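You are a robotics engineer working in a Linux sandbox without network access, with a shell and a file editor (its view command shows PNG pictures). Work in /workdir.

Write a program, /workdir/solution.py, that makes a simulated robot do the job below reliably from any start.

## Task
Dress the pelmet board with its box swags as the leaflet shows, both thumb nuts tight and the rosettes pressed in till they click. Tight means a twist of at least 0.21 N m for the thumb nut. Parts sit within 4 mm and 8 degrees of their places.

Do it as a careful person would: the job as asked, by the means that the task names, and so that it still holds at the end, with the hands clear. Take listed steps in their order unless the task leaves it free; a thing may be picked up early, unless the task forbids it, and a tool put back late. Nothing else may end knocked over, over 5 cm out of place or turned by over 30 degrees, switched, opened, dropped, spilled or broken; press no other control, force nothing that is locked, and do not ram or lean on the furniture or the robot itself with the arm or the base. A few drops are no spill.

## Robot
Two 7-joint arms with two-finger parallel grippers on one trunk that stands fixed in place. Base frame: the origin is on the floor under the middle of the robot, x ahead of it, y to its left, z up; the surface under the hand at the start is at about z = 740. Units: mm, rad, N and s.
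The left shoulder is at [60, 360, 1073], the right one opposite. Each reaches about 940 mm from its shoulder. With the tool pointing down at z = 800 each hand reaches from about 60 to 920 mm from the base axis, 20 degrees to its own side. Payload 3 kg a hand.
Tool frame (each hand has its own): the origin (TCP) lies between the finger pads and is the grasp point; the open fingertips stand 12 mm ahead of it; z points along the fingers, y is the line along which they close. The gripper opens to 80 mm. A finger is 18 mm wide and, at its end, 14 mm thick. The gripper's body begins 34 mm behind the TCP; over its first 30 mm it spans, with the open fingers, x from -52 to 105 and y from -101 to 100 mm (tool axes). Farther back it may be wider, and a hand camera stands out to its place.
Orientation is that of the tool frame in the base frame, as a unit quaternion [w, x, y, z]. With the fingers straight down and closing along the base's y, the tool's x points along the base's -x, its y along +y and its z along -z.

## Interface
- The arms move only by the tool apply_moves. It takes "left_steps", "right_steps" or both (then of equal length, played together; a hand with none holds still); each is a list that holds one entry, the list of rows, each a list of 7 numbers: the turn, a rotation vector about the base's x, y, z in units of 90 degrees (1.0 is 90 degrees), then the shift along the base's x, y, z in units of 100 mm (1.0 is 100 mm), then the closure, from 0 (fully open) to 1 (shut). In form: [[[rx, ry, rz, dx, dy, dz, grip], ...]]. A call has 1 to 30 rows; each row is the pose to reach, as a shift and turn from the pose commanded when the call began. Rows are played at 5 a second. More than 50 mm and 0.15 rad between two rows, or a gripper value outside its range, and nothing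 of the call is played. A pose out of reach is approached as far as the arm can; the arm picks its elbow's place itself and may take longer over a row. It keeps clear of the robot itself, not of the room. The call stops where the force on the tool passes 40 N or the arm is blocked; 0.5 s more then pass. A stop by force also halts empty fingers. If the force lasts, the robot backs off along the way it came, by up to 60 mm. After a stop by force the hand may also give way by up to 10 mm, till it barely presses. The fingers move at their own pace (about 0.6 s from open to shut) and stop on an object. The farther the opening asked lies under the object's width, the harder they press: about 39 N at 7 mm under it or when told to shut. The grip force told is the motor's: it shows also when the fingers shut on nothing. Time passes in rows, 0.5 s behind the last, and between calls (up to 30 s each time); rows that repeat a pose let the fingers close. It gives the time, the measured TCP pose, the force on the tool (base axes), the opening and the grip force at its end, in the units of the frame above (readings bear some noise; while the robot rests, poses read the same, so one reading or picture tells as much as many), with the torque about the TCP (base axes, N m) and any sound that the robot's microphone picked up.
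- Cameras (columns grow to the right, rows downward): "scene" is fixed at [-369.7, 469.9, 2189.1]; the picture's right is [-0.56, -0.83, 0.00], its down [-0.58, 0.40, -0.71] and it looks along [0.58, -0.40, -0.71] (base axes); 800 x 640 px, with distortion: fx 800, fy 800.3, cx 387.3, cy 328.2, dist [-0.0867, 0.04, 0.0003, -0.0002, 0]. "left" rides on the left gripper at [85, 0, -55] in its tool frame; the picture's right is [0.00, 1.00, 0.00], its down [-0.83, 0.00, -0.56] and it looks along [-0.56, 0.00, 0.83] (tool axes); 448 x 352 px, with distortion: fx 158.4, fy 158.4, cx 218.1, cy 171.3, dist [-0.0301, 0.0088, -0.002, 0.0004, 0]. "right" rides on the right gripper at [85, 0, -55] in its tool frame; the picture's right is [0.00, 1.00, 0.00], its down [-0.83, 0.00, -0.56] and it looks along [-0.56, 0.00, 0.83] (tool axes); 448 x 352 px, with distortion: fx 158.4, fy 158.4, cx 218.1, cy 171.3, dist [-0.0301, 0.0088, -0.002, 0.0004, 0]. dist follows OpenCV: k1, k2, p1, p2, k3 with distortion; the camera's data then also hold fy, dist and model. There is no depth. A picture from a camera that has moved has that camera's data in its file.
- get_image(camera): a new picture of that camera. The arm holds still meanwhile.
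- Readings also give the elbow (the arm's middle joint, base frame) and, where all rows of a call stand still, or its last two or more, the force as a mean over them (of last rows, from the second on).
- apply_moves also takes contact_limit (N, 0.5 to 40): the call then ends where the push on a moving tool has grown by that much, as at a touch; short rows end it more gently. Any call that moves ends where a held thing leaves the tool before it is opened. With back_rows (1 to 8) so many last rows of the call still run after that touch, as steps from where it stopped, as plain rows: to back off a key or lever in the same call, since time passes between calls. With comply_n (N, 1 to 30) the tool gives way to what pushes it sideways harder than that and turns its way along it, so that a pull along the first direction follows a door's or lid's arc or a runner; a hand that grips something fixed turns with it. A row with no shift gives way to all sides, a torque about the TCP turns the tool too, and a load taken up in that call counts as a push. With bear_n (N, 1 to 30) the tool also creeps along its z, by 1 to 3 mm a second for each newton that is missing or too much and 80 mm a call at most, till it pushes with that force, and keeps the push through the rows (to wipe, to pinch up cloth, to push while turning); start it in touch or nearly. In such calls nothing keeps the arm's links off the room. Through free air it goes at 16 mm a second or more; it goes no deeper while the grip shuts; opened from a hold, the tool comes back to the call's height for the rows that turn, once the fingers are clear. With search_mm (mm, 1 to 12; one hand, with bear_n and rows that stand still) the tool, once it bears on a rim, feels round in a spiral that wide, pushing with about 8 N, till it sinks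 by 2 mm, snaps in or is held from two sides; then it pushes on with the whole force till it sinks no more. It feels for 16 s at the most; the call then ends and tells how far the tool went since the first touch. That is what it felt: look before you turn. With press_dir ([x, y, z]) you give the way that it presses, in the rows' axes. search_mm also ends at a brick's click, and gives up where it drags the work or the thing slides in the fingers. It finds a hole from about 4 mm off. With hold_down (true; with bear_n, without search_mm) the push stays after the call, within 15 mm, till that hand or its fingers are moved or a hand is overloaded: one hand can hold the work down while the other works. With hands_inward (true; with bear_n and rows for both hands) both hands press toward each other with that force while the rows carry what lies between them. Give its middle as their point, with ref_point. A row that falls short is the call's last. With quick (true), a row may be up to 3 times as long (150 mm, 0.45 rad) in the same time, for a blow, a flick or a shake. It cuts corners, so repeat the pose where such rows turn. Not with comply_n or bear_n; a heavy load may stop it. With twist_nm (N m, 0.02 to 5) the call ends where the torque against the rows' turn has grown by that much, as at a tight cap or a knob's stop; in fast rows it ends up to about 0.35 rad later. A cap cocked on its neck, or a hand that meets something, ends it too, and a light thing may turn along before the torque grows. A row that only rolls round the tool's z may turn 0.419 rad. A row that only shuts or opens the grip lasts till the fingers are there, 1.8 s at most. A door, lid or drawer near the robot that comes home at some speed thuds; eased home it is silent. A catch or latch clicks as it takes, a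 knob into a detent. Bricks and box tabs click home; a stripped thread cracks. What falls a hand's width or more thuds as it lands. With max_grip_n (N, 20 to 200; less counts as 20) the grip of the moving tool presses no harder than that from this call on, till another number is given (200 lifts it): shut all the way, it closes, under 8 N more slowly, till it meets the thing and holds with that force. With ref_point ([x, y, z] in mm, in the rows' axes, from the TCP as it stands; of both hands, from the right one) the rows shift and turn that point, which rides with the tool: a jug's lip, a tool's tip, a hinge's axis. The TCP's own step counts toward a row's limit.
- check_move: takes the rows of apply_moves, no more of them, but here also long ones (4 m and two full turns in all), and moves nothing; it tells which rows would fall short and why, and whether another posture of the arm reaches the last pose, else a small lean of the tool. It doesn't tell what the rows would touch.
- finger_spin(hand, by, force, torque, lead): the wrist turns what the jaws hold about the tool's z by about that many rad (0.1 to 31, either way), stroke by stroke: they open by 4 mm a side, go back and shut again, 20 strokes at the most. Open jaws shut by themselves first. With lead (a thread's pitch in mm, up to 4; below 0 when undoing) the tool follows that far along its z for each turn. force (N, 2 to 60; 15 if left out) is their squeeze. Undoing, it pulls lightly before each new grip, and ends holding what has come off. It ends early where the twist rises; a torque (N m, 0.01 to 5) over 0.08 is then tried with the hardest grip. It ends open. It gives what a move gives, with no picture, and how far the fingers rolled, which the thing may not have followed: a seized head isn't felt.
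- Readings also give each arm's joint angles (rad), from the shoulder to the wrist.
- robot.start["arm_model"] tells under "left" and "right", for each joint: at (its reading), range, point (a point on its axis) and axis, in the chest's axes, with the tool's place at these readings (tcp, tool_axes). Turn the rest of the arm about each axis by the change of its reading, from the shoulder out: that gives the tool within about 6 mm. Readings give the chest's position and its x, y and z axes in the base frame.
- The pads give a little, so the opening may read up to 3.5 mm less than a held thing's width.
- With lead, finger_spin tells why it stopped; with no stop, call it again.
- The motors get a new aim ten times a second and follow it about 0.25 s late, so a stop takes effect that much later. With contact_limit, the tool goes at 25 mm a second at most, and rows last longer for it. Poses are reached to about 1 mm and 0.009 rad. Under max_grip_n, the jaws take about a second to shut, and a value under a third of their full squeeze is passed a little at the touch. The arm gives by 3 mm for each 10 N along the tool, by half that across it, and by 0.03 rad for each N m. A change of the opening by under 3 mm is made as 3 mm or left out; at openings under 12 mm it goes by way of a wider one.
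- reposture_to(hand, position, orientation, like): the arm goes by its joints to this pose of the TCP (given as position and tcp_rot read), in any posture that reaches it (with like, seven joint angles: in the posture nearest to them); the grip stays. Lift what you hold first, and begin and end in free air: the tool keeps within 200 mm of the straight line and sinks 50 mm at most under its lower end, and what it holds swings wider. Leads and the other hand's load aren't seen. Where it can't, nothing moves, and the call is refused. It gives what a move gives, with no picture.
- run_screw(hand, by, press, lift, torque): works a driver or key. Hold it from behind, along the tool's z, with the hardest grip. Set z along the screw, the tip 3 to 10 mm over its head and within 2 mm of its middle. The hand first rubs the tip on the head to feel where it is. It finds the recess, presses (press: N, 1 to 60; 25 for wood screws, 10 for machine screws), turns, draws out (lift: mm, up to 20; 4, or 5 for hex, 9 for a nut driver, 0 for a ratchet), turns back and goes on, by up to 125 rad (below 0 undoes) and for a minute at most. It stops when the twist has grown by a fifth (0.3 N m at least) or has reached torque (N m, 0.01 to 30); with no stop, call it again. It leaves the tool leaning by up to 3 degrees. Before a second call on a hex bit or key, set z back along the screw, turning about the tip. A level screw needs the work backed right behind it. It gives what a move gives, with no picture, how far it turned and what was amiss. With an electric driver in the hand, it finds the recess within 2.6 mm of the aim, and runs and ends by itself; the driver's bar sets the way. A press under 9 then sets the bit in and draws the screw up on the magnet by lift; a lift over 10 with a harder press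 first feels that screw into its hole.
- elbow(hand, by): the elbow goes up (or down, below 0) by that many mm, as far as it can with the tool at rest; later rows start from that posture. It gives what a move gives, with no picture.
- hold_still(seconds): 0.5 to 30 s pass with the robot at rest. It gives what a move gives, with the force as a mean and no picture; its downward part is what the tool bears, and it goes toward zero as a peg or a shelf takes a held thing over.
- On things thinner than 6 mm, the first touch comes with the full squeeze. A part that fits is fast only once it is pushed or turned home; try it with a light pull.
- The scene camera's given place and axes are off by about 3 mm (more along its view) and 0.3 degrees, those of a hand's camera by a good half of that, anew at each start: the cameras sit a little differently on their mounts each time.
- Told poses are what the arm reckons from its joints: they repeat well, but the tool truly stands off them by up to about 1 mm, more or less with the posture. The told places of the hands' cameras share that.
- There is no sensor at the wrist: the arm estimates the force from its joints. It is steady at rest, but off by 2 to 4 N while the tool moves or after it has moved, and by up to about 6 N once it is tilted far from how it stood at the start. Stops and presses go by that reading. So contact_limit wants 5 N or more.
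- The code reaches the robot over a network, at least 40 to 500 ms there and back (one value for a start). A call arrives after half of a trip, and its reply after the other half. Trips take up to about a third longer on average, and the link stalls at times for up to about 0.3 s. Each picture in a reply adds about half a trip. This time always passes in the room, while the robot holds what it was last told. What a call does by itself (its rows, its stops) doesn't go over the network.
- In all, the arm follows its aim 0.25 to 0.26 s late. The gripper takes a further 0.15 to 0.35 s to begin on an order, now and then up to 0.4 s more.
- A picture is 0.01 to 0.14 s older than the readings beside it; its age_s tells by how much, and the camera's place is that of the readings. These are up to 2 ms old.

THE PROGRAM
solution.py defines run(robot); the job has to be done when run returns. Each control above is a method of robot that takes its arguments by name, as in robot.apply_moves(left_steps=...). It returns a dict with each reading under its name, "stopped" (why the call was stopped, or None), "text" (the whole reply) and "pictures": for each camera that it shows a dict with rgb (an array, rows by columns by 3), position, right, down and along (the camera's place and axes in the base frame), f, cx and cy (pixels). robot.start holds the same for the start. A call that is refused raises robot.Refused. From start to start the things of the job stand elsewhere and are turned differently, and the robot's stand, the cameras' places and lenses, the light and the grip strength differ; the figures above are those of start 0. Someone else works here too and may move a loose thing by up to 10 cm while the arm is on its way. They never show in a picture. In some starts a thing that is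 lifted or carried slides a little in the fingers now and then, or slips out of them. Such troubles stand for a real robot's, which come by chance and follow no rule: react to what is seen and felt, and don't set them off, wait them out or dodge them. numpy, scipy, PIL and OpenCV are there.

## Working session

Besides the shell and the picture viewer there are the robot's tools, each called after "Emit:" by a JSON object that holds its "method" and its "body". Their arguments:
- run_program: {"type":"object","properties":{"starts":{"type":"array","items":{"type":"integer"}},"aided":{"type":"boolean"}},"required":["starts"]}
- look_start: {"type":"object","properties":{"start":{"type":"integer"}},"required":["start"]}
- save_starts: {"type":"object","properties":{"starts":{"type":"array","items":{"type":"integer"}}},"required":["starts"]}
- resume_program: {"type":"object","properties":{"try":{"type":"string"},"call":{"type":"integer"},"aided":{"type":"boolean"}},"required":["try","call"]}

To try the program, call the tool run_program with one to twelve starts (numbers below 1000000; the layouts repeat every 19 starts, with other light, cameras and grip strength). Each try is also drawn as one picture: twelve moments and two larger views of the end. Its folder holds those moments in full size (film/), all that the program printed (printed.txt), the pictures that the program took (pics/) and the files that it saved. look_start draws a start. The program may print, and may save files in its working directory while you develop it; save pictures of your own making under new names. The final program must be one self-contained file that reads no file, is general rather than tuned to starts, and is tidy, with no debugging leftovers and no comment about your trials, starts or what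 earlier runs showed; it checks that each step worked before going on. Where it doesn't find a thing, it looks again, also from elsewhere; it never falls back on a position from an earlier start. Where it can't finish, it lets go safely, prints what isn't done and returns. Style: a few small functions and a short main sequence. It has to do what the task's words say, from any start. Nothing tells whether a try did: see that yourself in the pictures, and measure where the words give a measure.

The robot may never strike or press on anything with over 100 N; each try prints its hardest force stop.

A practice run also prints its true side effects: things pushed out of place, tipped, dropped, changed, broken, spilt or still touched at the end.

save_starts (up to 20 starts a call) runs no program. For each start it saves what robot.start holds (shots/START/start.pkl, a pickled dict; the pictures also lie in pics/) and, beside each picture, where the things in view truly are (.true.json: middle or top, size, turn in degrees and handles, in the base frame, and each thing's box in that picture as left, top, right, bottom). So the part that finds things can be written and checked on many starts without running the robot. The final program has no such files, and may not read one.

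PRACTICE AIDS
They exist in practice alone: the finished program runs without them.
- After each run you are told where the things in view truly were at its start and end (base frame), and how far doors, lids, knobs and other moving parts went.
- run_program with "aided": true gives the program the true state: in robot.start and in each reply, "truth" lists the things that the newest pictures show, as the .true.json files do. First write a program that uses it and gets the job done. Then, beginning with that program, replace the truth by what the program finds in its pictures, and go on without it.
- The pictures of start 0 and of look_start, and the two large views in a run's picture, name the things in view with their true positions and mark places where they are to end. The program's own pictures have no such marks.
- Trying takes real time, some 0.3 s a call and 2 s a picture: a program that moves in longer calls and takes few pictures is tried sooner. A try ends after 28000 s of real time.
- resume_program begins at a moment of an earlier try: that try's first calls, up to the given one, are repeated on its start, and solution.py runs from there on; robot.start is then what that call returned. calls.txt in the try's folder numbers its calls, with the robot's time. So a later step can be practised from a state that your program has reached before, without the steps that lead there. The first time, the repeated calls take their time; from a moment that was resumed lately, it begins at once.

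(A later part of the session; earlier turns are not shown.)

```bash
cd /workdir; python3 -c "
from PIL import Image
W=Image.new('RGB',(1600,1280))
for k,i in enumerate([1,2,15,8]):
    W.paste(Image.open(f'shots/{i}/pics/000_scene.png'),(800*(k%2),640*(k//2)))
W.save('view/a.png')
"; cat shots/7/pics/000_*.true.json | tr '{' '\n' | grep leaflet; python3 -c "
import pickle
print(pickle.load(open('/workdir/shots/15/start.pkl','rb'))['text'])"
```

```text
"name": "pelmet leaflet", "centre": [1068.0, -148.0, 973.0], "size": [420.0, 193.0, 265.0], "yaw": -90.0, "tilt": 0, "foot_top_z": [840.0, 1105.0], "box": [-2, 227, 159, 304]}]}
"name": "pelmet leaflet", "centre": [1068.0, -148.0, 973.0], "size": [420.0, 193.0, 265.0], "yaw": -90.0, "tilt": 0, "foot_top_z": [840.0, 1105.0], "box": [150, 214, 311, 293]}]}
"name": "pelmet leaflet", "centre": [1068.0, -148.0, 973.0], "size": [420.0, 193.0, 265.0], "yaw": -90.0, "tilt": 0, "foot_top_z": [840.0, 1105.0], "box": [146, 99, 356, 313]}]}
clock: 0.0
left_position: [532.0, -76.1, 1193.0]
left_tcp_rot: [0.001, 0.0, 1.0, 0.0]
left_force: [0.0, 0.0, 0.0]
left_ft_torque: [0.0, 0.0, 0.0]
left_opening: 80.0
left_grip_force: 0.1
left_joint angles: [0.684, 0.271, 0.075, 1.398, -0.021, 1.471, 0.757]
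left_elbow: [183.0, 252.1, 1355.0]
right_position: [68.8, -779.8, 1206.2]
right_tcp_rot: [0.0, 0.0, 1.0, 0.0]
right_force: [0.0, 0.0, 0.0]
right_ft_torque: [0.0, 0.0, 0.0]
right_opening: 80.0
right_grip_force: 0.0
right_joint angles: [-1.428, -0.443, -0.098, 2.175, -0.042, 1.408, -1.51]
right_elbow: [42.9, -300.0, 1394.1]
chest position: [0.1, 0.1, 1072.9]
chest axes: [[1.0, 0.0, 0.0], [0.0, 1.0, 0.0], [0.0, 0.0, 1.0]]
```

View /workdir/view/a.png

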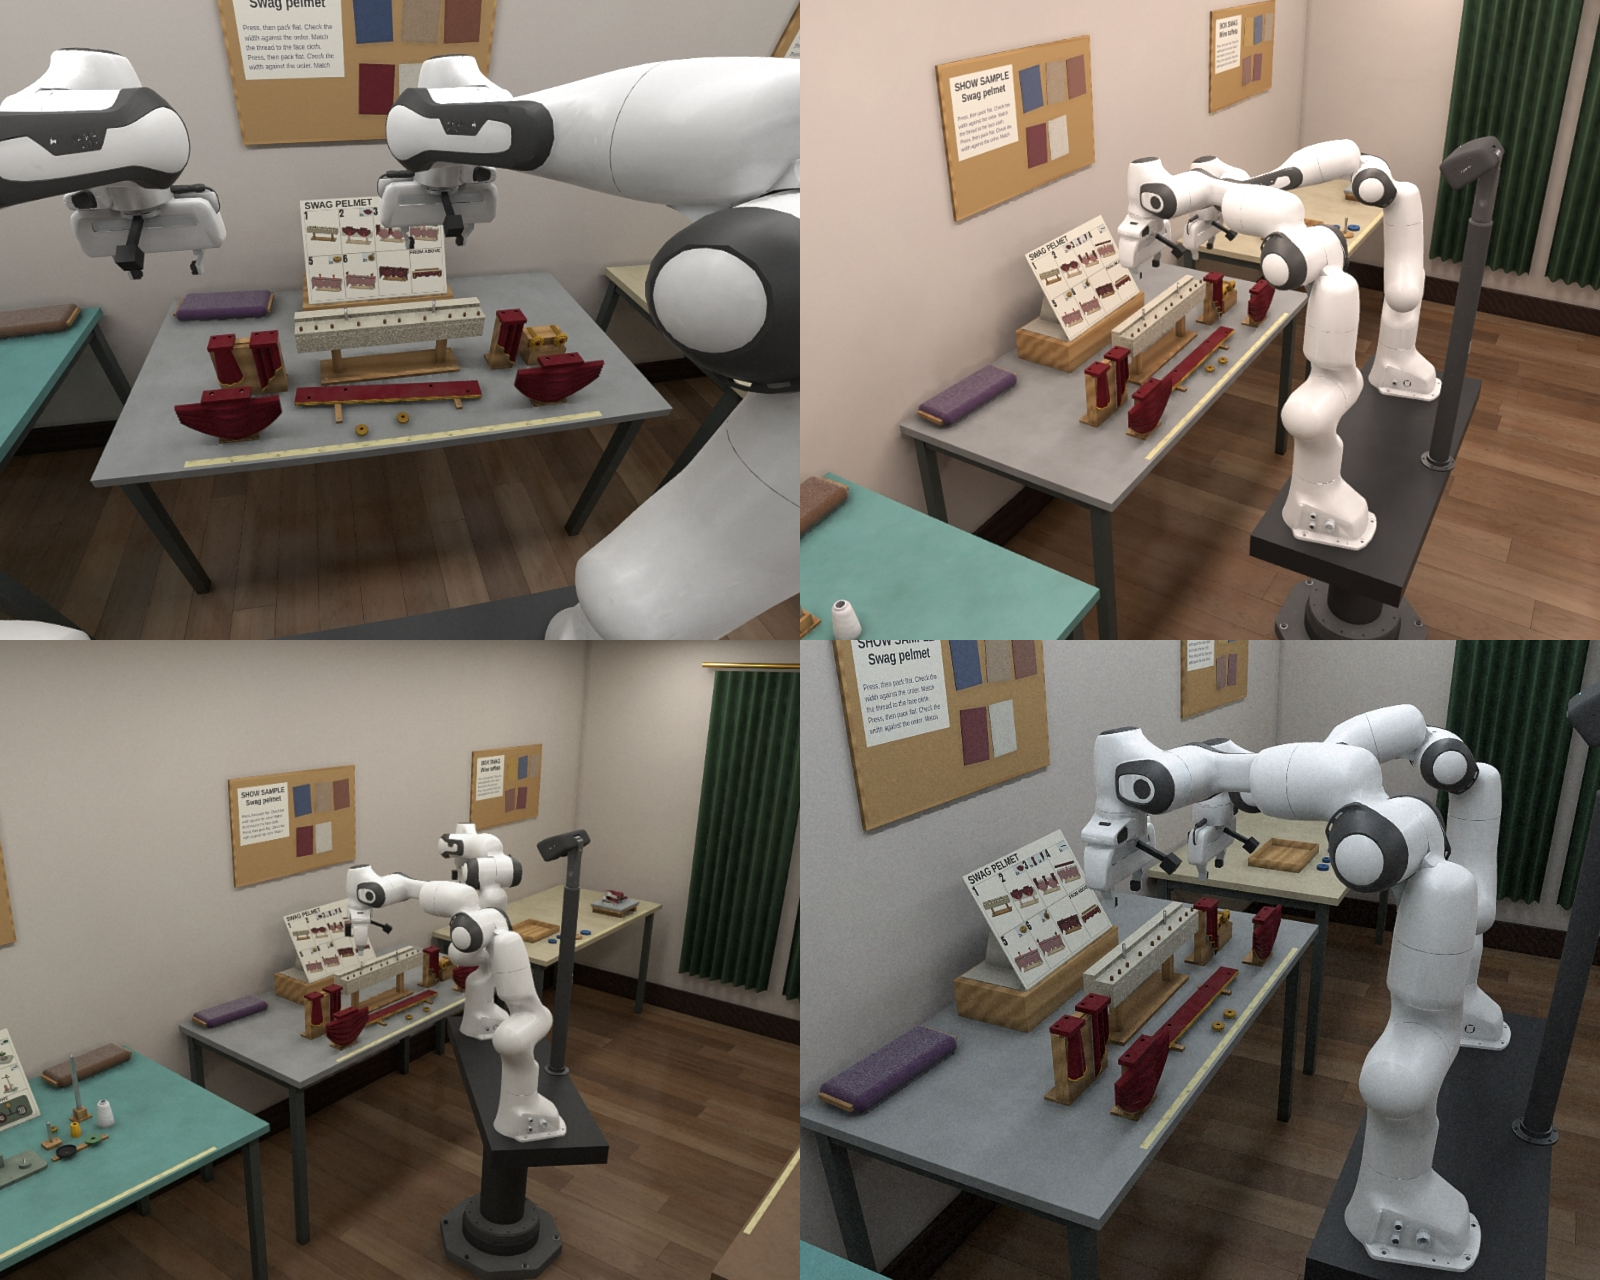

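```bash
cd /workdir; mkdir -p dev; cat > dev/base.py <<'EOF'
import numpy as np, cv2, pickle, os
from scipy.spatial.transform import Rotation as Rot

def quat_R(q):
    return Rot.from_quat([q[1], q[2], q[3], q[0]]).as_matrix()
def Rz(d): return Rot.from_euler('z', d, degrees=True).as_matrix()
def Ry(d): return Rot.from_euler('y', d, degrees=True).as_matrix()
def Rx(d): return Rot.from_euler('x', d, degrees=True).as_matrix()
DOWN = np.diag([-1.0, 1.0, -1.0])
CAM = np.array([85.0, 0, -55])

class Bot:
    def __init__(s, robot):
        s.r = robot; s.last = robot.start; s.grip = {'left': 0.0, 'right': 0.0}; s.n = 0
    def pose(s, h):
        return np.array(s.last[h + '_position'], float), quat_R(s.last[h + '_tcp_rot'])
    def go(s, h, p=None, R=None, grip=None, step=40.0, rstep=0.13, hold=0, **kw):
        while True:
            p0, R0 = s.pose(h)
            p1 = p0 if p is None else np.array(p, float)
            R1 = R0 if R is None else R
            rv = Rot.from_matrix(R1 @ R0.T).as_rotvec()
            n = max(1, int(np.ceil(max(np.linalg.norm(p1 - p0) / step, np.linalg.norm(rv) / rstep))))
            if grip is not None: s.grip[h] = grip
            m = min(n, 30 - hold)
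            rows = [list(rv * (i / n) / (np.pi / 2)) + list((p1 - p0) * (i / n) / 100) + [s.grip[h]] for i in range(1, m + 1)]
            rows += [rows[-1]] * hold
            s.last = s.r.apply_moves(**{h + '_steps': [[[float(v) for v in r] for r in rows]]}, **kw)
            if s.last['stopped']: print('STOPPED', s.last['stopped'])
            if m == n or s.last['stopped']: return s.last
    def snap(s, cam, name):
        rep = s.r.get_image(camera=cam)
        pic = dict(rep['pictures'][cam])
        pic['state'] = {k: v for k, v in s.last.items() if k != 'pictures'}
        pickle.dump(pic, open(f'snap_{name}.pkl', 'wb'))
        return pic
    def view(s, h, target, dist, yaw, pitch, name):
        """camera looks at target from dist; pitch = degrees under level, yaw = heading"""
        R = Rz(yaw) @ Ry(pitch - 55.72) @ DOWN
        along = R @ np.array([-0.5632, 0, 0.8263])
        c = np.array(target, float) - dist * along
        s.go(h, c - R @ CAM, R)
        print(name, np.round(c - R @ CAM), s.last[h + '_position'], s.last[h + '_joint angles'])
        return s.snap(h, name)
EOF
cat > dev/e1.py <<'EOF'
def run(robot):
    print(os.getcwd(), os.listdir('.'))
    print([a for a in dir(robot) if not a.startswith('_')])
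    b = Bot(robot)
    r = b.go('right', [600, -150, 1150], DOWN)
    print(r['text']); print(r.keys(), r['pictures'].keys())
    b.view('right', [1030, -250, 950], 230, 0, 40, 'leaf1')
    b.view('right', [1030, -50, 950], 230, 0, 40, 'leaf2')
    b.view('right', [1070, -50, 1020], 230, 0, 40, 'leaf3')
    b.view('right', [1070, -250, 1020], 230, 0, 40, 'leaf4')
    for i, y in enumerate([50, -50, -150, -250, -350]):
        b.view('right', [800, y, 900], 170, 0, 56, f'board{i}')
    b.go('right', [700, -460, 1050], DOWN)
    b.view('right', [733, -460, 918], 160, 0, 56, 'rtail')
    b.view('right', [760, -590, 860], 180, 0, 56, 'ros')
    b.go('right', [600, -535, 1050], DOWN)
    b.view('right', [600, -535, 882], 160, 0, 56, 'rswag')
    b.view('right', [600, -535, 882], 170, 0, 90, 'rswag2')
    b.go('right', [600, -300, 1000], DOWN)
    b.view('right', [647, -300, 760], 220, 0, 60, 'strip1')
    b.view('right', [647, -50, 760], 220, 0, 60, 'strip2')
    b.view('right', [560, -120, 760], 150, 0, 60, 'nuts')
    b.go('right', [550, -300, 1100], DOWN)
    b.view('left', [733, 210, 918], 160, 0, 56, 'ltail')
    b.view('left', [733, 210, 918], 200, 0, 85, 'ltail2')
    b.view('left', [600, 235, 882], 160, 0, 56, 'lswag')
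    b.go('left', [600, 420, 1050], DOWN)
    b.view('left', [660, 235, 860], 280, -90, 40, 'lside')
EOF
cat dev/base.py dev/e1.py > solution.py
```

```text
(no output)
```

Emit:
{"method": "run_program", "body": {"starts": [0], "aided": true}}

```text
start 0: the program ran to its end; ended at 45 s after 46 calls; force stops 0; side effects: none; picture: runs/003_start0/film.png
truly, at the start (base frame, mm): sample swag middle [587.0, 235.0, 815.0], turned -90.0 degrees; sample swag middle [587.0, -535.0, 815.0], turned -90.0 degrees; pleated tail middle [733.0, 160.0, 832.0], turned -90.0 degrees; pleated tail middle [733.0, -460.0, 832.0], turned -90.0 degrees; fabric bell middle [732.0, 260.0, 858.0], turned -90.0 degrees; cover strip middle [647.0, -173.0, 756.0], turned -90.0 degrees; thumb nut middle [576.0, -149.0, 747.0], turned -62.0 degrees; gold rosette middle [760.0, -554.0, 814.0], turned -90.0 degrees; thumb nut middle [548.0, -91.0, 747.0], turned -84.0 degrees; gold rosette middle [760.0, -626.0, 814.0], turned -90.0 degrees
truly, at the end (base frame, mm): sample swag middle [587.0, 235.0, 815.0], turned -90.0 degrees; sample swag middle [587.0, -535.0, 815.0], turned -90.0 degrees; pleated tail middle [733.0, 160.0, 832.0], turned -90.0 degrees; pleated tail middle [733.0, -460.0, 832.0], turned -90.0 degrees; fabric bell middle [732.0, 260.0, 858.0], turned -90.0 degrees; cover strip middle [647.0, -173.0, 756.0], turned -90.0 degrees; thumb nut middle [576.0, -149.0, 747.0], turned -62.0 degrees; gold rosette middle [760.0, -554.0, 814.0], turned -90.0 degrees; thumb nut middle [548.0, -91.0, 747.0], turned -84.0 degrees; gold rosette middle [760.0, -626.0, 814.0], turned -90.0 degrees
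, 1073.0]
chest axes: [[1.0, 0.0, 0.0002], [0.0, 1.0, 0.0], [-0.0002, 0.0, 1.0]]
dict_keys(['stopped', 'text', 'clock', 'left_position', 'left_tcp_rot', 'left_force', 'left_ft_torque', 'left_opening', 'left_grip_force', 'left_joint angles', 'left_elbow', 'right_position', 'right_tcp_rot', 'right_force', 'right_ft_torque', 'right_opening', 'right_grip_force', 'right_joint angles', 'right_elbow', "right joints allow a turn about the tool's z of", 'chest position', 'chest axes', 'truth', 'pictures']) dict_keys([])
leaf1 [ 951. -250. 1068.] [870.8, -228.6, 1085.9] [0.157, 1.072, 0.052, 0.407, -0.084, 1.452, 0.178]
leaf2 [ 951.  -50. 1068.] [870.3, -224.6, 1085.3] [0.164, 1.077, 0.042, 0.4, -0.077, 1.452, 0.182]
leaf3 [ 991.  -50. 1138.] [870.9, -224.0, 1086.1] [0.164, 1.042, 0.042, 0.463, -0.077, 1.422, 0.185]
leaf4 [ 991. -250. 1138.] [870.9, -224.0, 1086.2] [0.164, 1.042, 0.042, 0.463, -0.077, 1.422, 0.185]
board0 [790.  50. 986.] [838.6, -121.9, 1047.4] [0.307, 1.045, 0.0, 0.531, -0.044, 1.431, 0.311]
board1 [790. -50. 986.] [790.0, -49.6, 985.5] [0.391, 1.042, 0.028, 0.661, -0.023, 1.442, 0.41]
board2 [ 790. -150.  986.] [789.6, -150.1, 985.9] [0.265, 0.785, 0.021, 1.112, -0.009, 1.248, 0.272]
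board3 [ 790. -250.  986.] [789.0, -249.6, 985.5] [0.183, 0.682, -0.047, 1.29, 0.033, 1.169, 0.14]
board4 [ 790. -350.  986.] [790.1, -349.9, 985.9] [0.065, 0.665, -0.07, 1.316, 0.045, 1.175, -0.009]
rtail [ 728. -460.  995.] [729.5, -460.6, 995.1] [-0.054, 0.463, -0.113, 1.623, 0.054, 1.063, -0.183]
ros [ 744. -590.  954.] [743.4, -589.6, 954.2] [-0.22, 0.66, -0.138, 1.417, 0.094, 1.077, -0.377]
rswag [ 595. -535.  959.] [594.9, -535.2, 960.2] [-0.164, 0.187, -0.157, 2.136, 0.044, 0.827, -0.349]
rswag2 [ 639. -535.  959.] [639.5, -535.0, 959.4] [-0.131, 0.681, -0.157, 1.339, -0.061, 1.705, -0.271]
strip1 [ 618. -300.  889.] [616.7, -300.3, 889.5] [0.106, 0.326, -0.002, 2.124, 0.012, 0.764, 0.099]
strip2 [618. -50. 889.] [618.4, -50.2, 889.0] [0.4, 0.524, 0.11, 1.81, -0.026, 0.874, 0.513]
nuts [ 566. -120.  829.] [565.1, -119.8, 828.4] [0.34, 0.45, 0.096, 2.133, -0.017, 0.628, 0.442]
ltail [728. 210. 995.] [728.9, 210.1, 995.9] [0.155, 0.492, 0.079, 1.573, -0.044, 1.084, 0.246]
ltail2 [ 763.  210. 1028.] [751.8, 210.0, 1017.4] [0.171, 1.115, 0.075, 0.401, 0.01, 1.988, 0.222]
lswag [595. 235. 959.] [594.5, 235.6, 959.8] [0.143, 0.147, 0.087, 2.19, -0.012, 0.81, 0.236]
lside [ 660.  353. 1010.] [659.9, 352.0, 1009.3] [-0.099, 0.227, 0.047, 1.943, 0.312, 1.011, -1.792]
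```

```bash
cd /workdir; ls runs/003_start0 runs/003_start0/*/ | head -120; head -40 runs/003_start0/printed.txt; head runs/003_start0/calls.txt
```

```text
runs/003_start0:
calls.txt
film
film.png
pics
printed.txt
snap_board0.pkl
snap_board1.pkl
snap_board2.pkl
snap_board3.pkl
snap_board4.pkl
snap_leaf1.pkl
snap_leaf2.pkl
snap_leaf3.pkl
snap_leaf4.pkl
snap_lside.pkl
snap_lswag.pkl
snap_ltail.pkl
snap_ltail2.pkl
snap_nuts.pkl
snap_ros.pkl
snap_rswag.pkl
snap_rswag2.pkl
snap_rtail.pkl
snap_strip1.pkl
snap_strip2.pkl
solution.py

runs/003_start0/film/:
00_0s.png
01_6s.png
02_6s.png
03_12s.png
04_17s.png
05_24s.png
06_24s.png
07_30s.png
08_36s.png
09_42s.png
10_42s.png
11_45s.png

runs/003_start0/pics/:
000_left.json
000_left.png
000_right.json
000_right.png
000_scene.json
000_scene.png
003_right.json
003_right.png
005_right.json
005_right.png
008_right.json
008_right.png
010_right.json
010_right.png
012_right.json
012_right.png
014_right.json
014_right.png
017_right.json
017_right.png
019_right.json
019_right.png
021_right.json
021_right.png
025_right.json
025_right.png
027_right.json
027_right.png
030_right.json
030_right.png
033_right.json
033_right.png
036_right.json
036_right.png
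039_right.json
039_right.png
041_right.json
041_right.png
045_left.json
045_left.png
047_left.json
047_left.png
049_left.json
049_left.png
053_left.json
053_left.png
/workdir/runs/003_start0 ['.link', 'solution.py', 'printed.txt', 'pics']
['Refused', 'start']
clock: 1.2
left_position: [586.2, 300.6, 1166.5]
left_tcp_rot: [0.001, 0.001, 1.0, 0.0]
left_force: [-0.6, 0.0, 0.2]
left_ft_torque: [-0.14, 0.05, -0.01]
left_opening: 80.0
left_grip_force: 0.0
left_joint angles: [0.075, -0.103, 0.035, 1.943, 0.003, 1.3, 0.108]
left_elbow: [109.2, 353.0, 1396.0]
right_position: [600.1, -149.2, 1150.1]
right_tcp_rot: [-0.002, 0.0, 1.0, 0.0]
right_force: [-1.3, -1.2, 0.4]
right_ft_torque: [0.27, -0.21, 0.1]
right_opening: 80.0
right_grip_force: 0.0
right_joint angles: [0.23, 0.059, 0.145, 1.791, -0.009, 1.295, 0.379]
right_elbow: [154.9, -326.0, 1383.9]
right joints allow a turn about the tool's z of: [1.571, -4.014]
chest position: [-0.3, 0.0, 1073.0]
chest axes: [[1.0, 0.0, 0.0002], [0.0, 1.0, 0.0], [-0.0002, 0.0, 1.0]]
dict_keys(['stopped', 'text', 'clock', 'left_position', 'left_tcp_rot', 'left_force', 'left_ft_torque', 'left_opening', 'left_grip_force', 'left_joint angles', 'left_elbow', 'right_position', 'right_tcp_rot', 'right_force', 'right_ft_torque', 'right_opening', 'right_grip_force', 'right_joint angles', 'right_elbow', "right joints allow a turn about the tool's z of", 'chest position', 'chest axes', 'truth', 'pictures']) dict_keys([])
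leaf1 [ 951. -250. 1068.] [870.8, -228.6, 1085.9] [0.157, 1.072, 0.052, 0.407, -0.084, 1.452, 0.178]
leaf2 [ 951.  -50. 1068.] [870.3, -224.6, 1085.3] [0.164, 1.077, 0.042, 0.4, -0.077, 1.452, 0.182]
leaf3 [ 991.  -50. 1138.] [870.9, -224.0, 1086.1] [0.164, 1.042, 0.042, 0.463, -0.077, 1.422, 0.185]
leaf4 [ 991. -250. 1138.] [870.9, -224.0, 1086.2] [0.164, 1.042, 0.042, 0.463, -0.077, 1.422, 0.185]
board0 [790.  50. 986.] [838.6, -121.9, 1047.4] [0.307, 1.045, 0.0, 0.531, -0.044, 1.431, 0.311]
board1 [790. -50. 986.] [790.0, -49.6, 985.5] [0.391, 1.042, 0.028, 0.661, -0.023, 1.442, 0.41]
board2 [ 790. -150.  986.] [789.6, -150.1, 985.9] [0.265, 0.785, 0.021, 1.112, -0.009, 1.248, 0.272]
board3 [ 790. -250.  986.] [789.0, -249.6, 985.5] [0.183, 0.682, -0.047, 1.29, 0.033, 1.169, 0.14]
board4 [ 790. -350.  986.] [790.1, -349.9, 985.9] [0.065, 0.665, -0.07, 1.316, 0.045, 1.175, -0.009]
rtail [ 728. -460.  995.] [729.5, -460.6, 995.1] [-0.054, 0.463, -0.113, 1.623, 0.054, 1.063, -0.183]
ros [ 744. -590.  954.] [743.4, -589.6, 954.2] [-0.22, 0.66, -0.138, 1.417, 0.094, 1.077, -0.377]
rswag [ 595. -535.  959.] [594.9, -535.2, 960.2] [-0.164, 0.187, -0.157, 2.136, 0.044, 0.827, -0.349]
rswag2 [ 639. -535.  959.] [639.5, -535.0, 959.4] [-0.131, 0.681, -0.157, 1.339, -0.061, 1.705, -0.271]
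strip1 [ 618. -300.  889.] [616.7, -300.3, 889.5] [0.106, 0.326, -0.002, 2.124, 0.012, 0.764, 0.099]
strip2 [618. -50. 889.] [618.4, -50.2, 889.0] [0.4, 0.524, 0.11, 1.81, -0.026, 0.874, 0.513]
nuts [ 566. -120.  829.] [565.1, -119.8, 828.4] [0.34, 0.45, 0.096, 2.133, -0.017, 0.628, 0.442]
ltail [728. 210. 995.] [728.9, 210.1, 995.9] [0.155, 0.492, 0.079, 1.573, -0.044, 1.084, 0.246]
1 1.2 s apply_moves
2 3.7 s apply_moves
3 3.8 s get_image
4 4.7 s apply_moves
5 4.8 s get_image
6 5.9 s apply_moves
7 6.0 s get_image
8 7.1 s apply_moves
9 7.2 s get_image
10 9.1 s apply_moves
```

View /workdir/runs/003_start0/film.png

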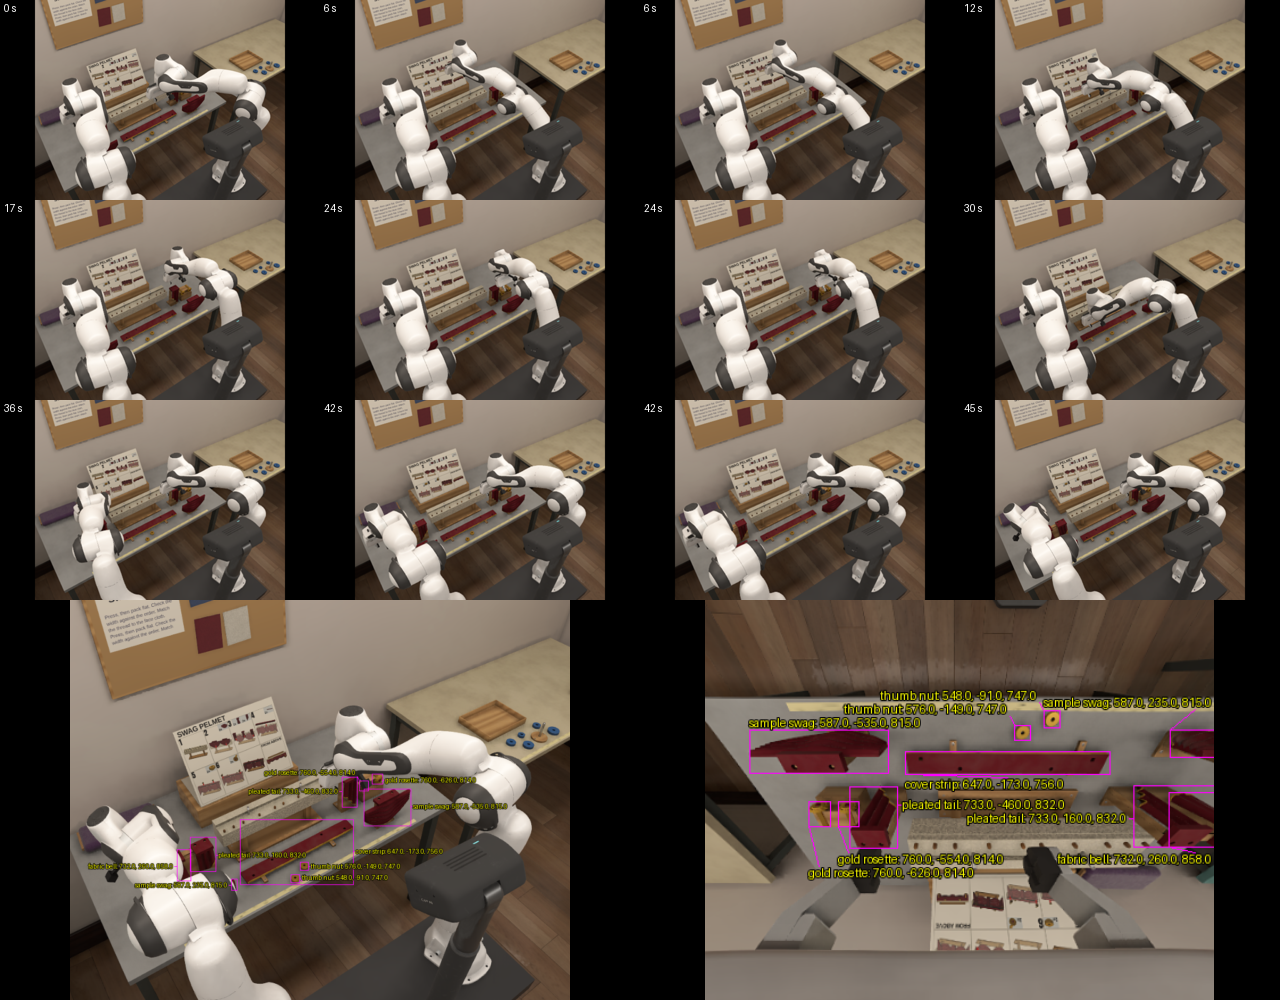

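```bash
cd /workdir; cat > dev/mont.py <<'EOF'
import sys,pickle,numpy as np,cv2,os
def load(run,n):
    return pickle.load(open(f'{run}/snap_{n}.pkl','rb'))
def mont(ims,cols,out='/workdir/view/a.png'):
    h=max(i.shape[0] for i in ims); w=max(i.shape[1] for i in ims)
    rows=(len(ims)+cols-1)//cols
    W=np.zeros((rows*h,cols*w,3),np.uint8)
    for k,i in enumerate(ims):
        W[(k//cols)*h:(k//cols)*h+i.shape[0],(k%cols)*w:(k%cols)*w+i.shape[1]]=i
    cv2.imwrite(out,W[...,::-1])
def bright(im,g=0.75):
    return (255*(im/255.)**g).astype(np.uint8)
if __name__=='__main__':
    run=sys.argv[1]; sc=float(sys.argv[2]); cols=int(sys.argv[3]); ims=[]
    for n in sys.argv[4:]:
        im=load(run,n)['rgb'][:300][::-1,::-1]
        im=cv2.resize(bright(im),None,fx=sc,fy=sc,interpolation=cv2.INTER_CUBIC)
        cv2.putText(im,n,(5,20),0,0.6,(255,255,0),2)
        ims.append(im)
    mont(ims,cols,os.environ.get('OUT','/workdir/view/a.png'))
EOF
python3 dev/mont.py runs/003_start0 2 2 leaf1 board2 board4 rtail ros rswag; OUT=view/b.png python3 dev/mont.py runs/003_start0 2 2 rswag2 strip1 nuts ltail ltail2 lside
```

```text
(no output)
```

View /workdir/view/a.png

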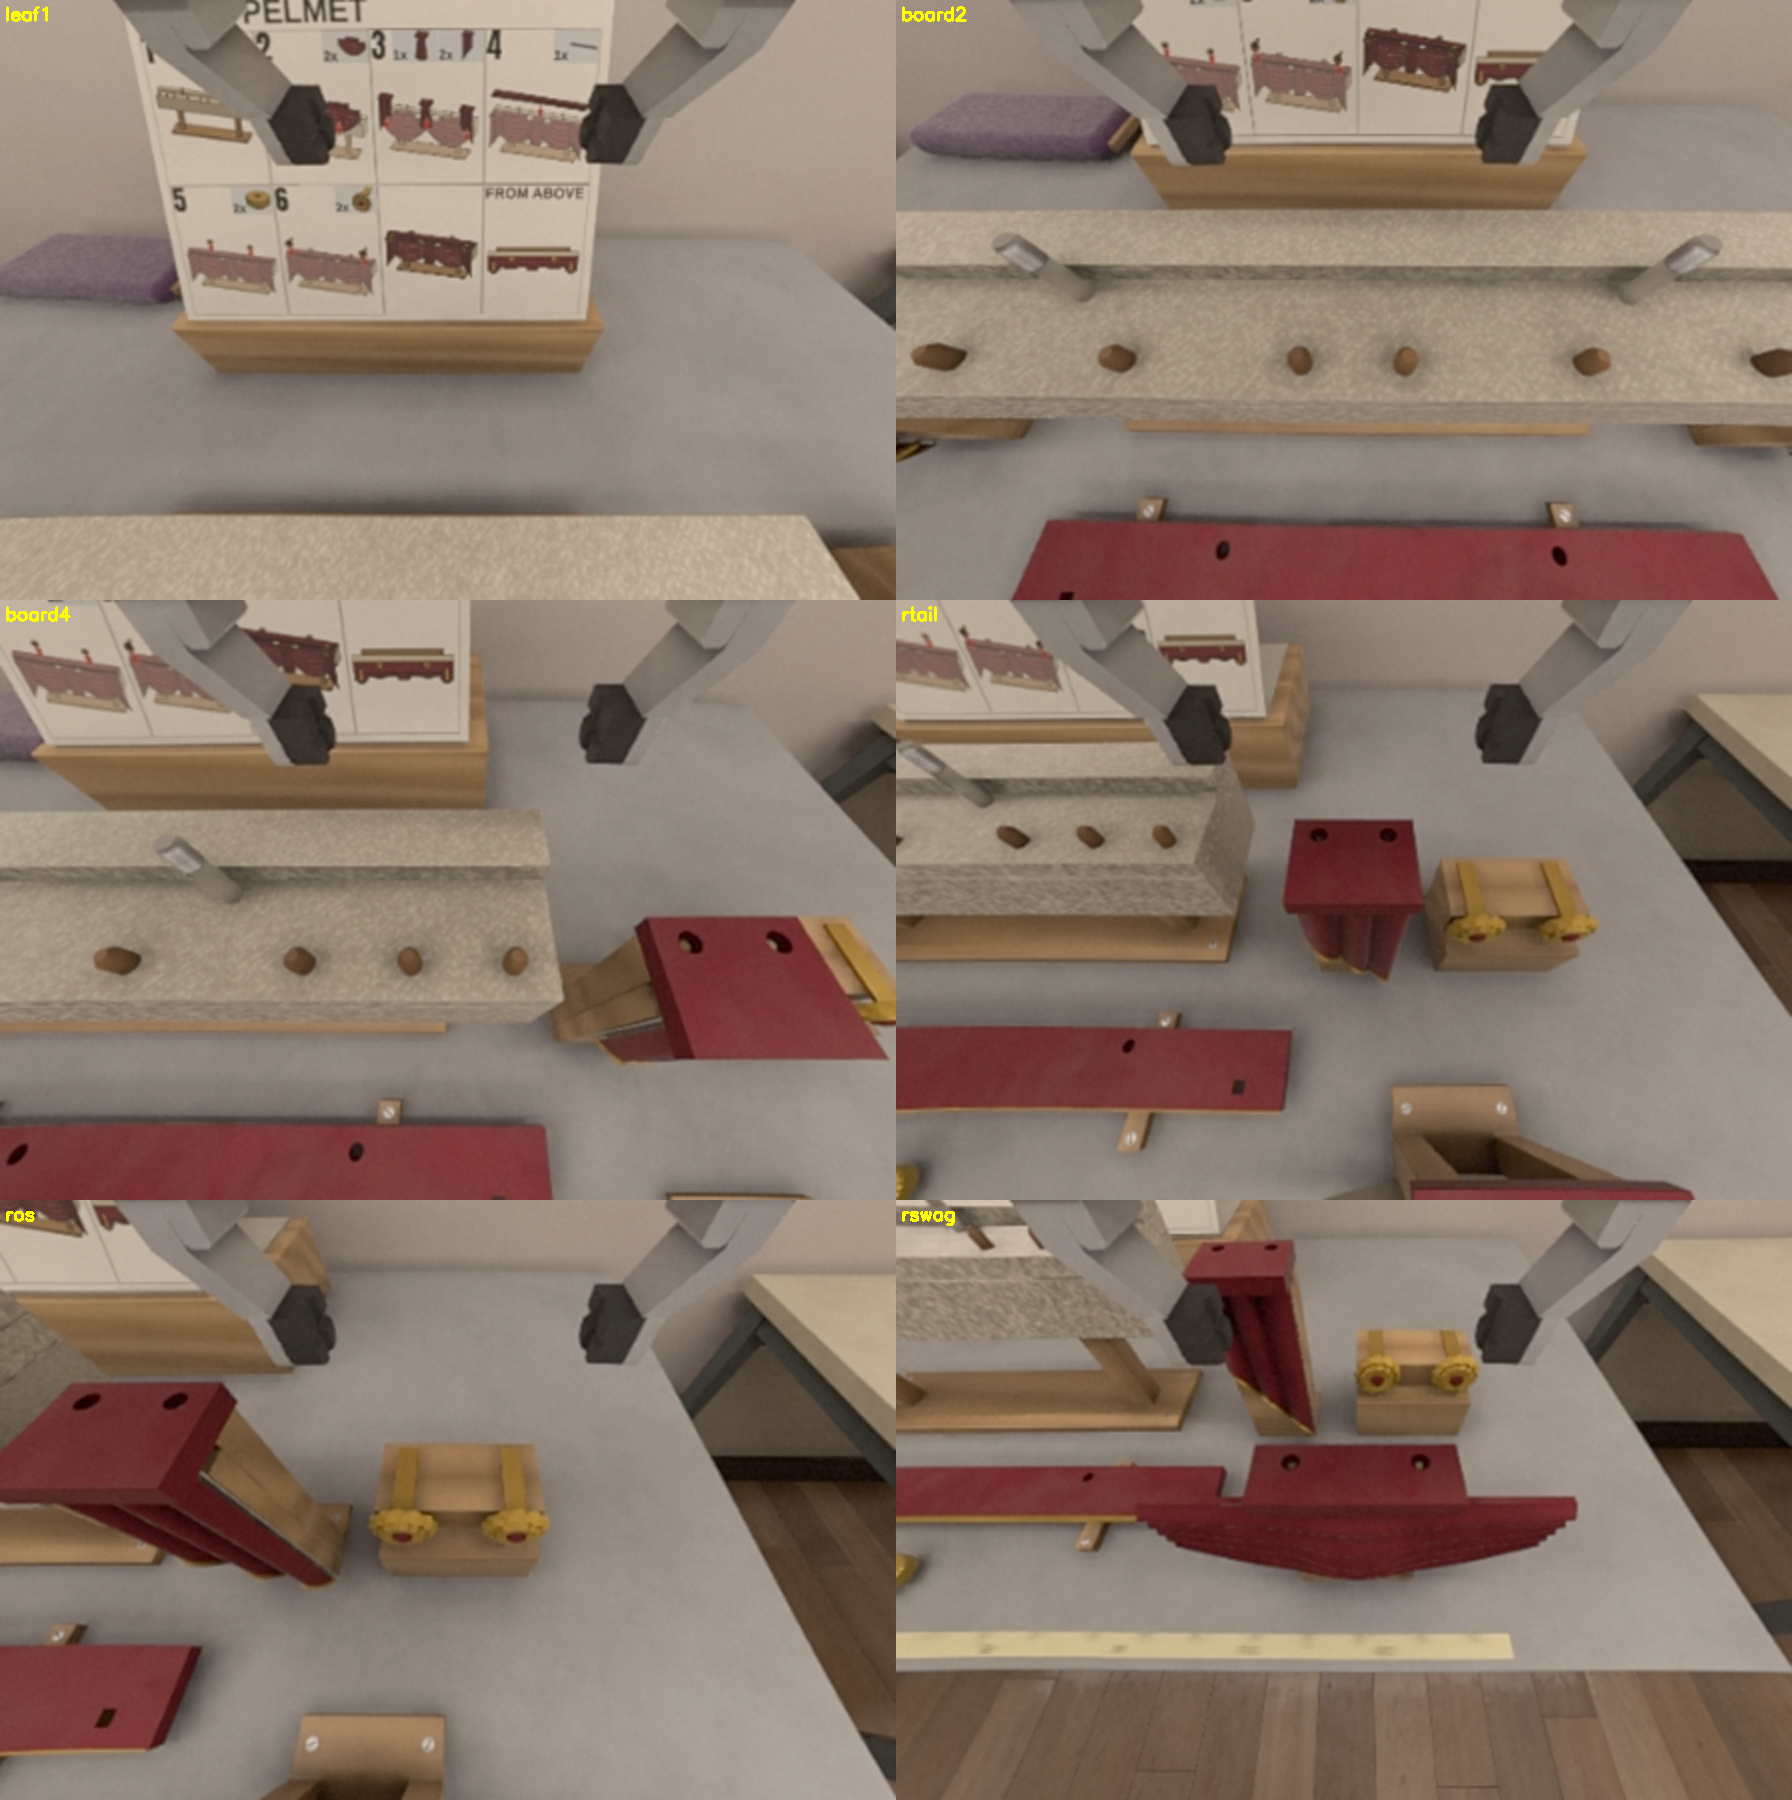

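View /workdir/view/b.png

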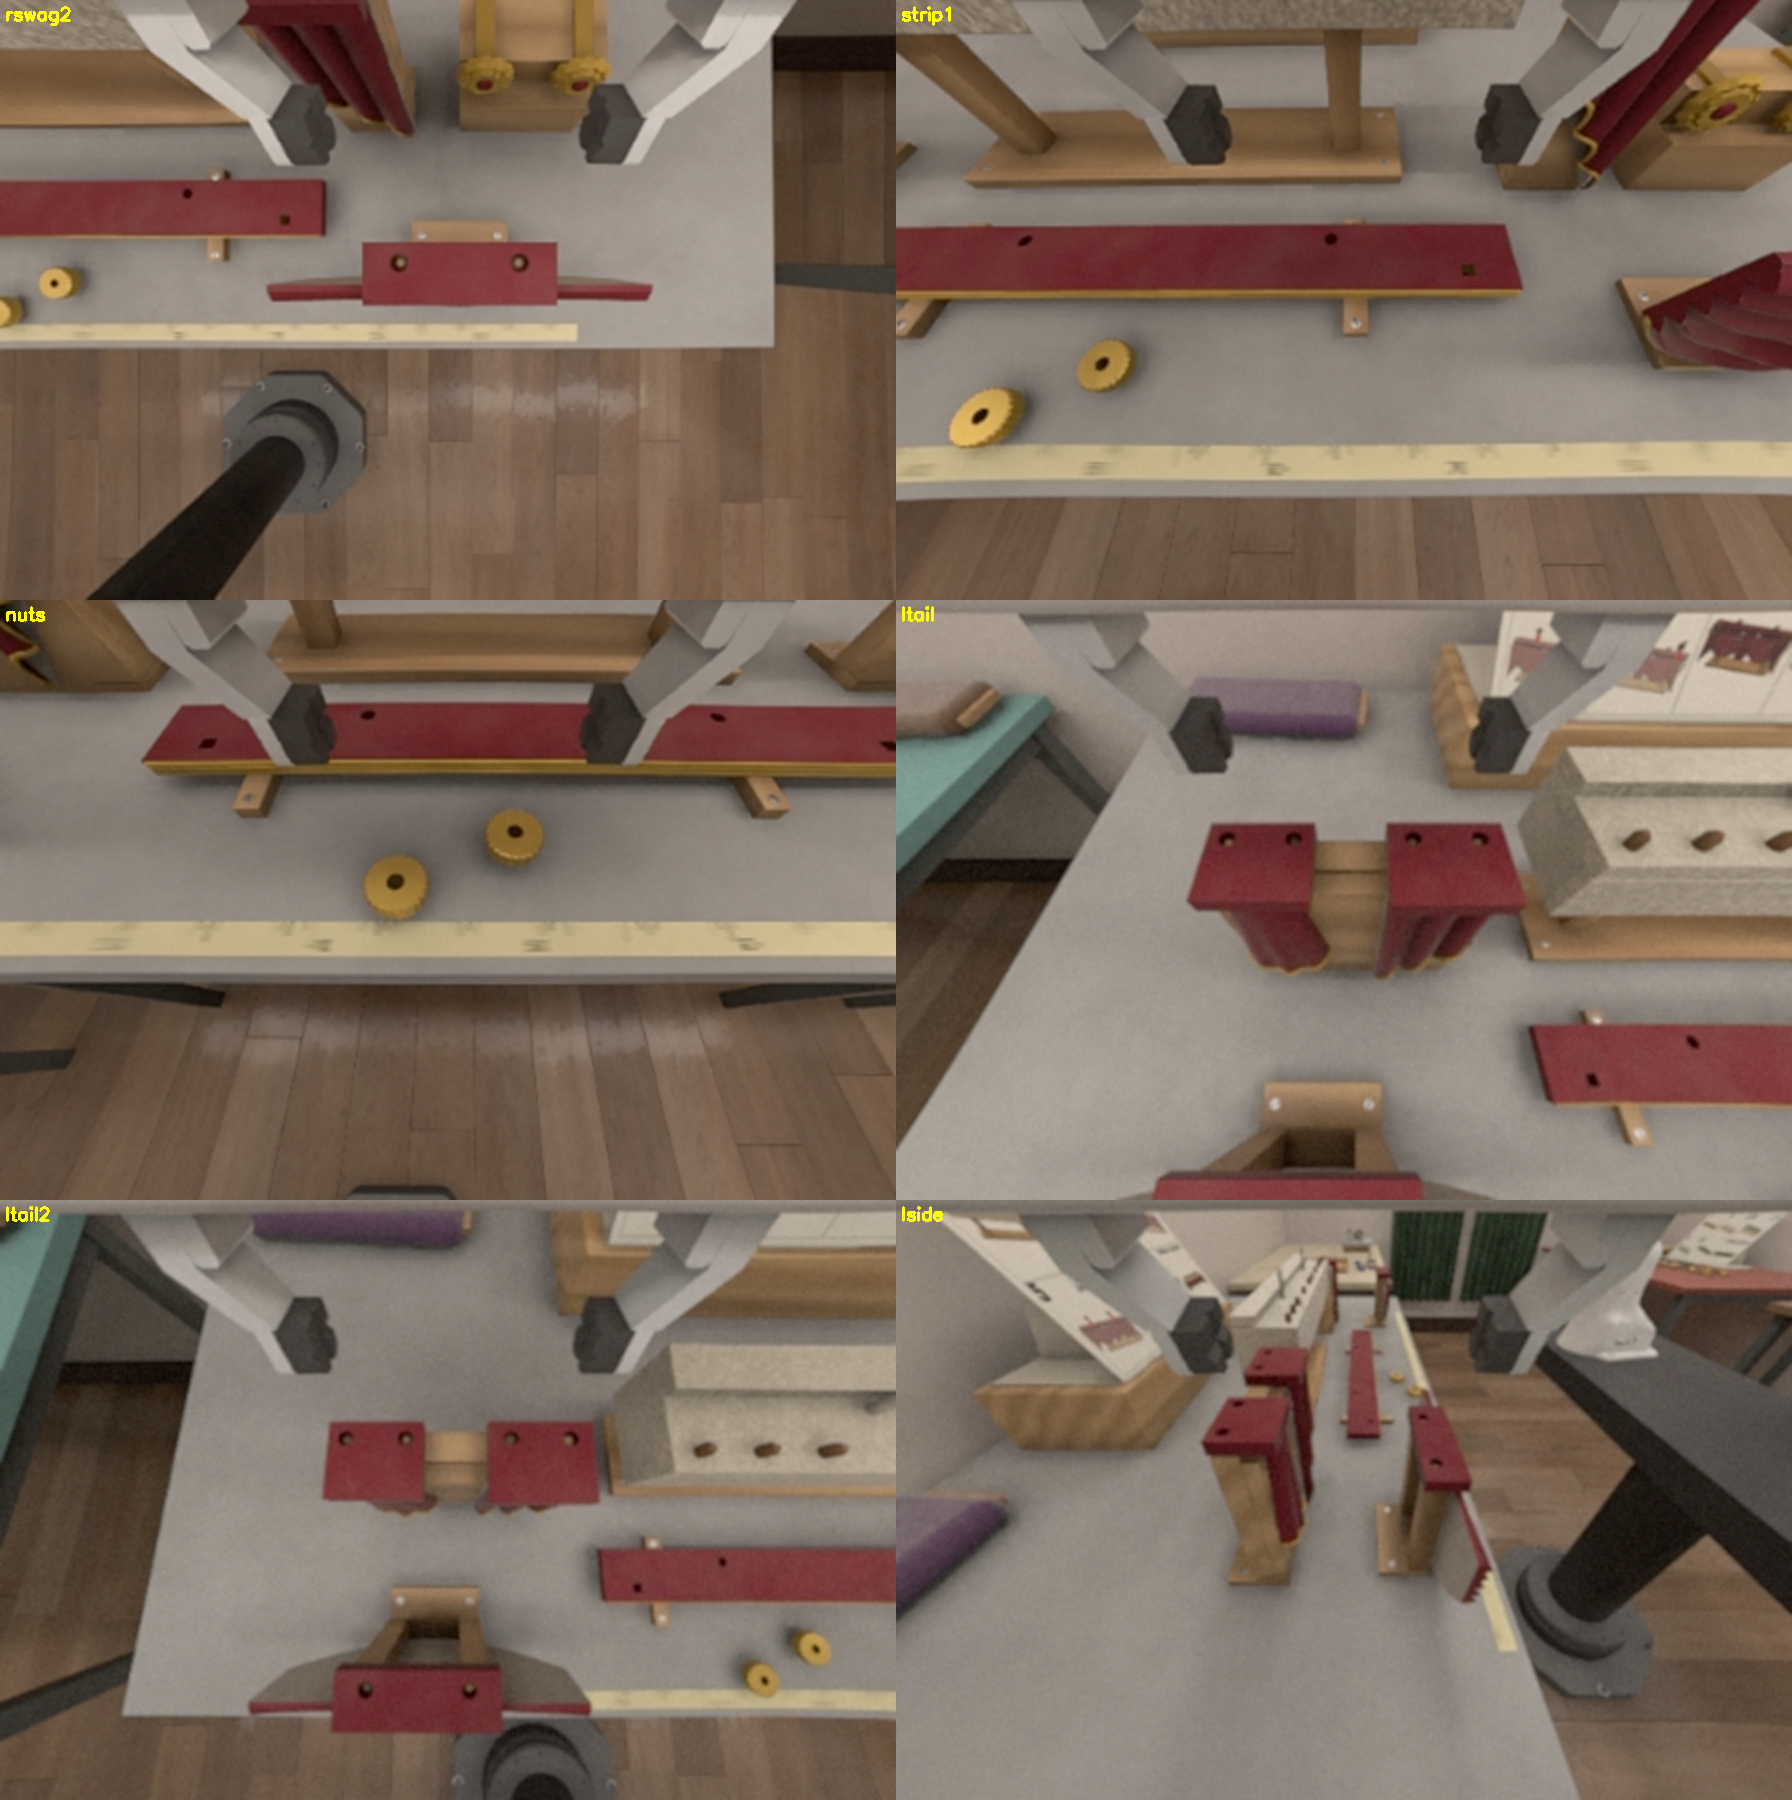

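```bash
cd /workdir; cat > dev/geo.py <<'EOF'
import numpy as np, cv2, pickle, json
from mont import *
def axes(pic): return np.array([pic['right'],pic['down'],pic['along']],float)
def Kd(pic): return np.array([[pic['f'],0,pic['cx']],[0,pic.get('fy',pic['f']),pic['cy']],[0,0,1.]]), np.array(pic['dist'],float)
def project(pic,P):
    P=np.asarray(P,float); c=(P-np.array(pic['position']))@axes(pic).T
    x=c[...,0]/c[...,2]; y=c[...,1]/c[...,2]; k1,k2,p1,p2,k3=pic['dist']
    r=x*x+y*y; s=1+k1*r+k2*r*r+k3*r**3
    u=x*s+2*p1*x*y+p2*(r+2*x*x); v=y*s+p1*(r+2*y*y)+2*p2*x*y
    uv=np.stack([u*pic['f']+pic['cx'],v*pic.get('fy',pic['f'])+pic['cy']],-1)
    uv[(c[...,2]<=1)|(r>5)]=-1e4
    return uv
def ray(pic,uv):
    K,d=Kd(pic); n=cv2.undistortPointsIter(np.array(uv,float).reshape(-1,1,2),K,d,None,None,(3,30,1e-9)).reshape(-1,2)
    r=np.c_[n,np.ones(len(n))]@axes(pic); return r/np.linalg.norm(r,axis=1)[:,None]
def onz(pic,uv,z):
    r=ray(pic,uv); p=np.array(pic['position']); return p+r*((z-p[2])/r[:,2])[:,None]
def tri(obs):
    A=np.zeros((3,3)); b=np.zeros(3)
    for pic,uv in obs:
        r=ray(pic,uv)[0]; M=np.eye(3)-np.outer(r,r); A+=M; b+=M@np.array(pic['position'])
    P=np.linalg.solve(A,b)
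    return P,[np.round(np.linalg.norm(project(pic,P[None])[0]-uv),2) for pic,uv in obs]
def plane(pic,o,eu,ev,ur,vr,s=4,grid=10,g=0.75,lab=''):
    """picture resampled on plane o+u*eu+v*ev; u runs right (ur[0]->ur[1]), v runs down"""
    us=np.arange(0,abs(ur[1]-ur[0])*s)/s*np.sign(ur[1]-ur[0])+ur[0]
    vs=np.arange(0,abs(vr[1]-vr[0])*s)/s*np.sign(vr[1]-vr[0])+vr[0]
    U,V=np.meshgrid(us,vs); P=np.array(o,float)+U[...,None]*np.array(eu)+V[...,None]*np.array(ev)
    uv=project(pic,P).astype(np.float32)
    im=bright(cv2.remap(pic['rgb'],uv[...,0],uv[...,1],cv2.INTER_CUBIC),g)
    if grid:
        ov=im.copy()
        for u in np.arange(np.ceil(min(ur)/grid)*grid,max(ur),grid):
            c=int(round(abs(u-ur[0])*s)); cv2.line(ov,(c,0),(c,im.shape[0]),(0,255,255),1)
        for v in np.arange(np.ceil(min(vr)/grid)*grid,max(vr),grid):
            c=int(round(abs(v-vr[0])*s)); cv2.line(ov,(0,c),(im.shape[1],c),(0,255,255),1)
        im=cv2.addWeighted(im,0.75,ov,0.25,0)
        for u in np.arange(np.ceil(min(ur)/grid/2)*grid*2,max(ur),grid*2):
            cv2.putText(im,str(int(u)),(int(abs(u-ur[0])*s)-12,12),0,0.38,(0,0,255),1)
        for v in np.arange(np.ceil(min(vr)/grid)*grid,max(vr),grid):
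            cv2.putText(im,str(int(v)),(0,int(abs(v-vr[0])*s)+4),0,0.38,(0,0,255),1)
    cv2.putText(im,lab,(40,30),0,0.5,(255,255,0),1)
    return im
def top(pic,z,xr,yr,**k):
    return plane(pic,[0,0,z],[0,1,0],[1,0,0],(max(yr),min(yr)),(max(xr),min(xr)),**k)
def front(pic,x,yr,zr,**k):
    return plane(pic,[x,0,0],[0,1,0],[0,0,1],(max(yr),min(yr)),(max(zr),min(zr)),**k)
def side(pic,y,xr,zr,**k):
    return plane(pic,[0,y,0],[1,0,0],[0,0,1],(max(xr),min(xr)),(max(zr),min(zr)),**k)
def loadpng(path):
    p=json.load(open(path[:-4]+'.json')); p['rgb']=cv2.imread(path)[...,::-1].copy(); return p
EOF
cat > dev/m1.py <<'EOF'
from geo import *
R='../runs/003_start0'
L=lambda n:load(R,n)
# board top height by photo-consistency
a,b,c=L('board2'),L('board3'),L('board1')
def sweep(a,b,xr,yr,zs):
    out=[]
    for z in zs:
        i=top(a,z,xr,yr,s=2,grid=0).astype(float).mean(2); j=top(b,z,xr,yr,s=2,grid=0).astype(float).mean(2)
        i-=cv2.GaussianBlur(i,(0,0),6); j-=cv2.GaussianBlur(j,(0,0),6)
        out.append((i*j).sum()/np.sqrt((i*i).sum()*(j*j).sum()))
    k=np.argmax(out); return zs[k],out[k]
zs=np.arange(860,940,0.25)
print(sweep(a,b,(765,785),(-250,-150),zs)); print(sweep(a,b,(815,835),(-250,-150),zs));print(sweep(a,c,(765,785),(-150,-50),zs))
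def p(u,v): return (447.25-u/2,299.25-v/2)
print(tri([(a,p(1406-896,352)),(L('board4'),p(0,0))]))
EOF
cd dev; python3 m1.py
```

```text
(np.float64(939.5), np.float64(0.8328238289862044))
(np.float64(919.25), np.float64(0.9429090343087713))
(np.float64(939.25), np.float64(0.882255985865621))
(array([ 769.25485891, -193.76108732,  991.3988376 ]), [np.float64(115.49), np.float64(130.81)])
```

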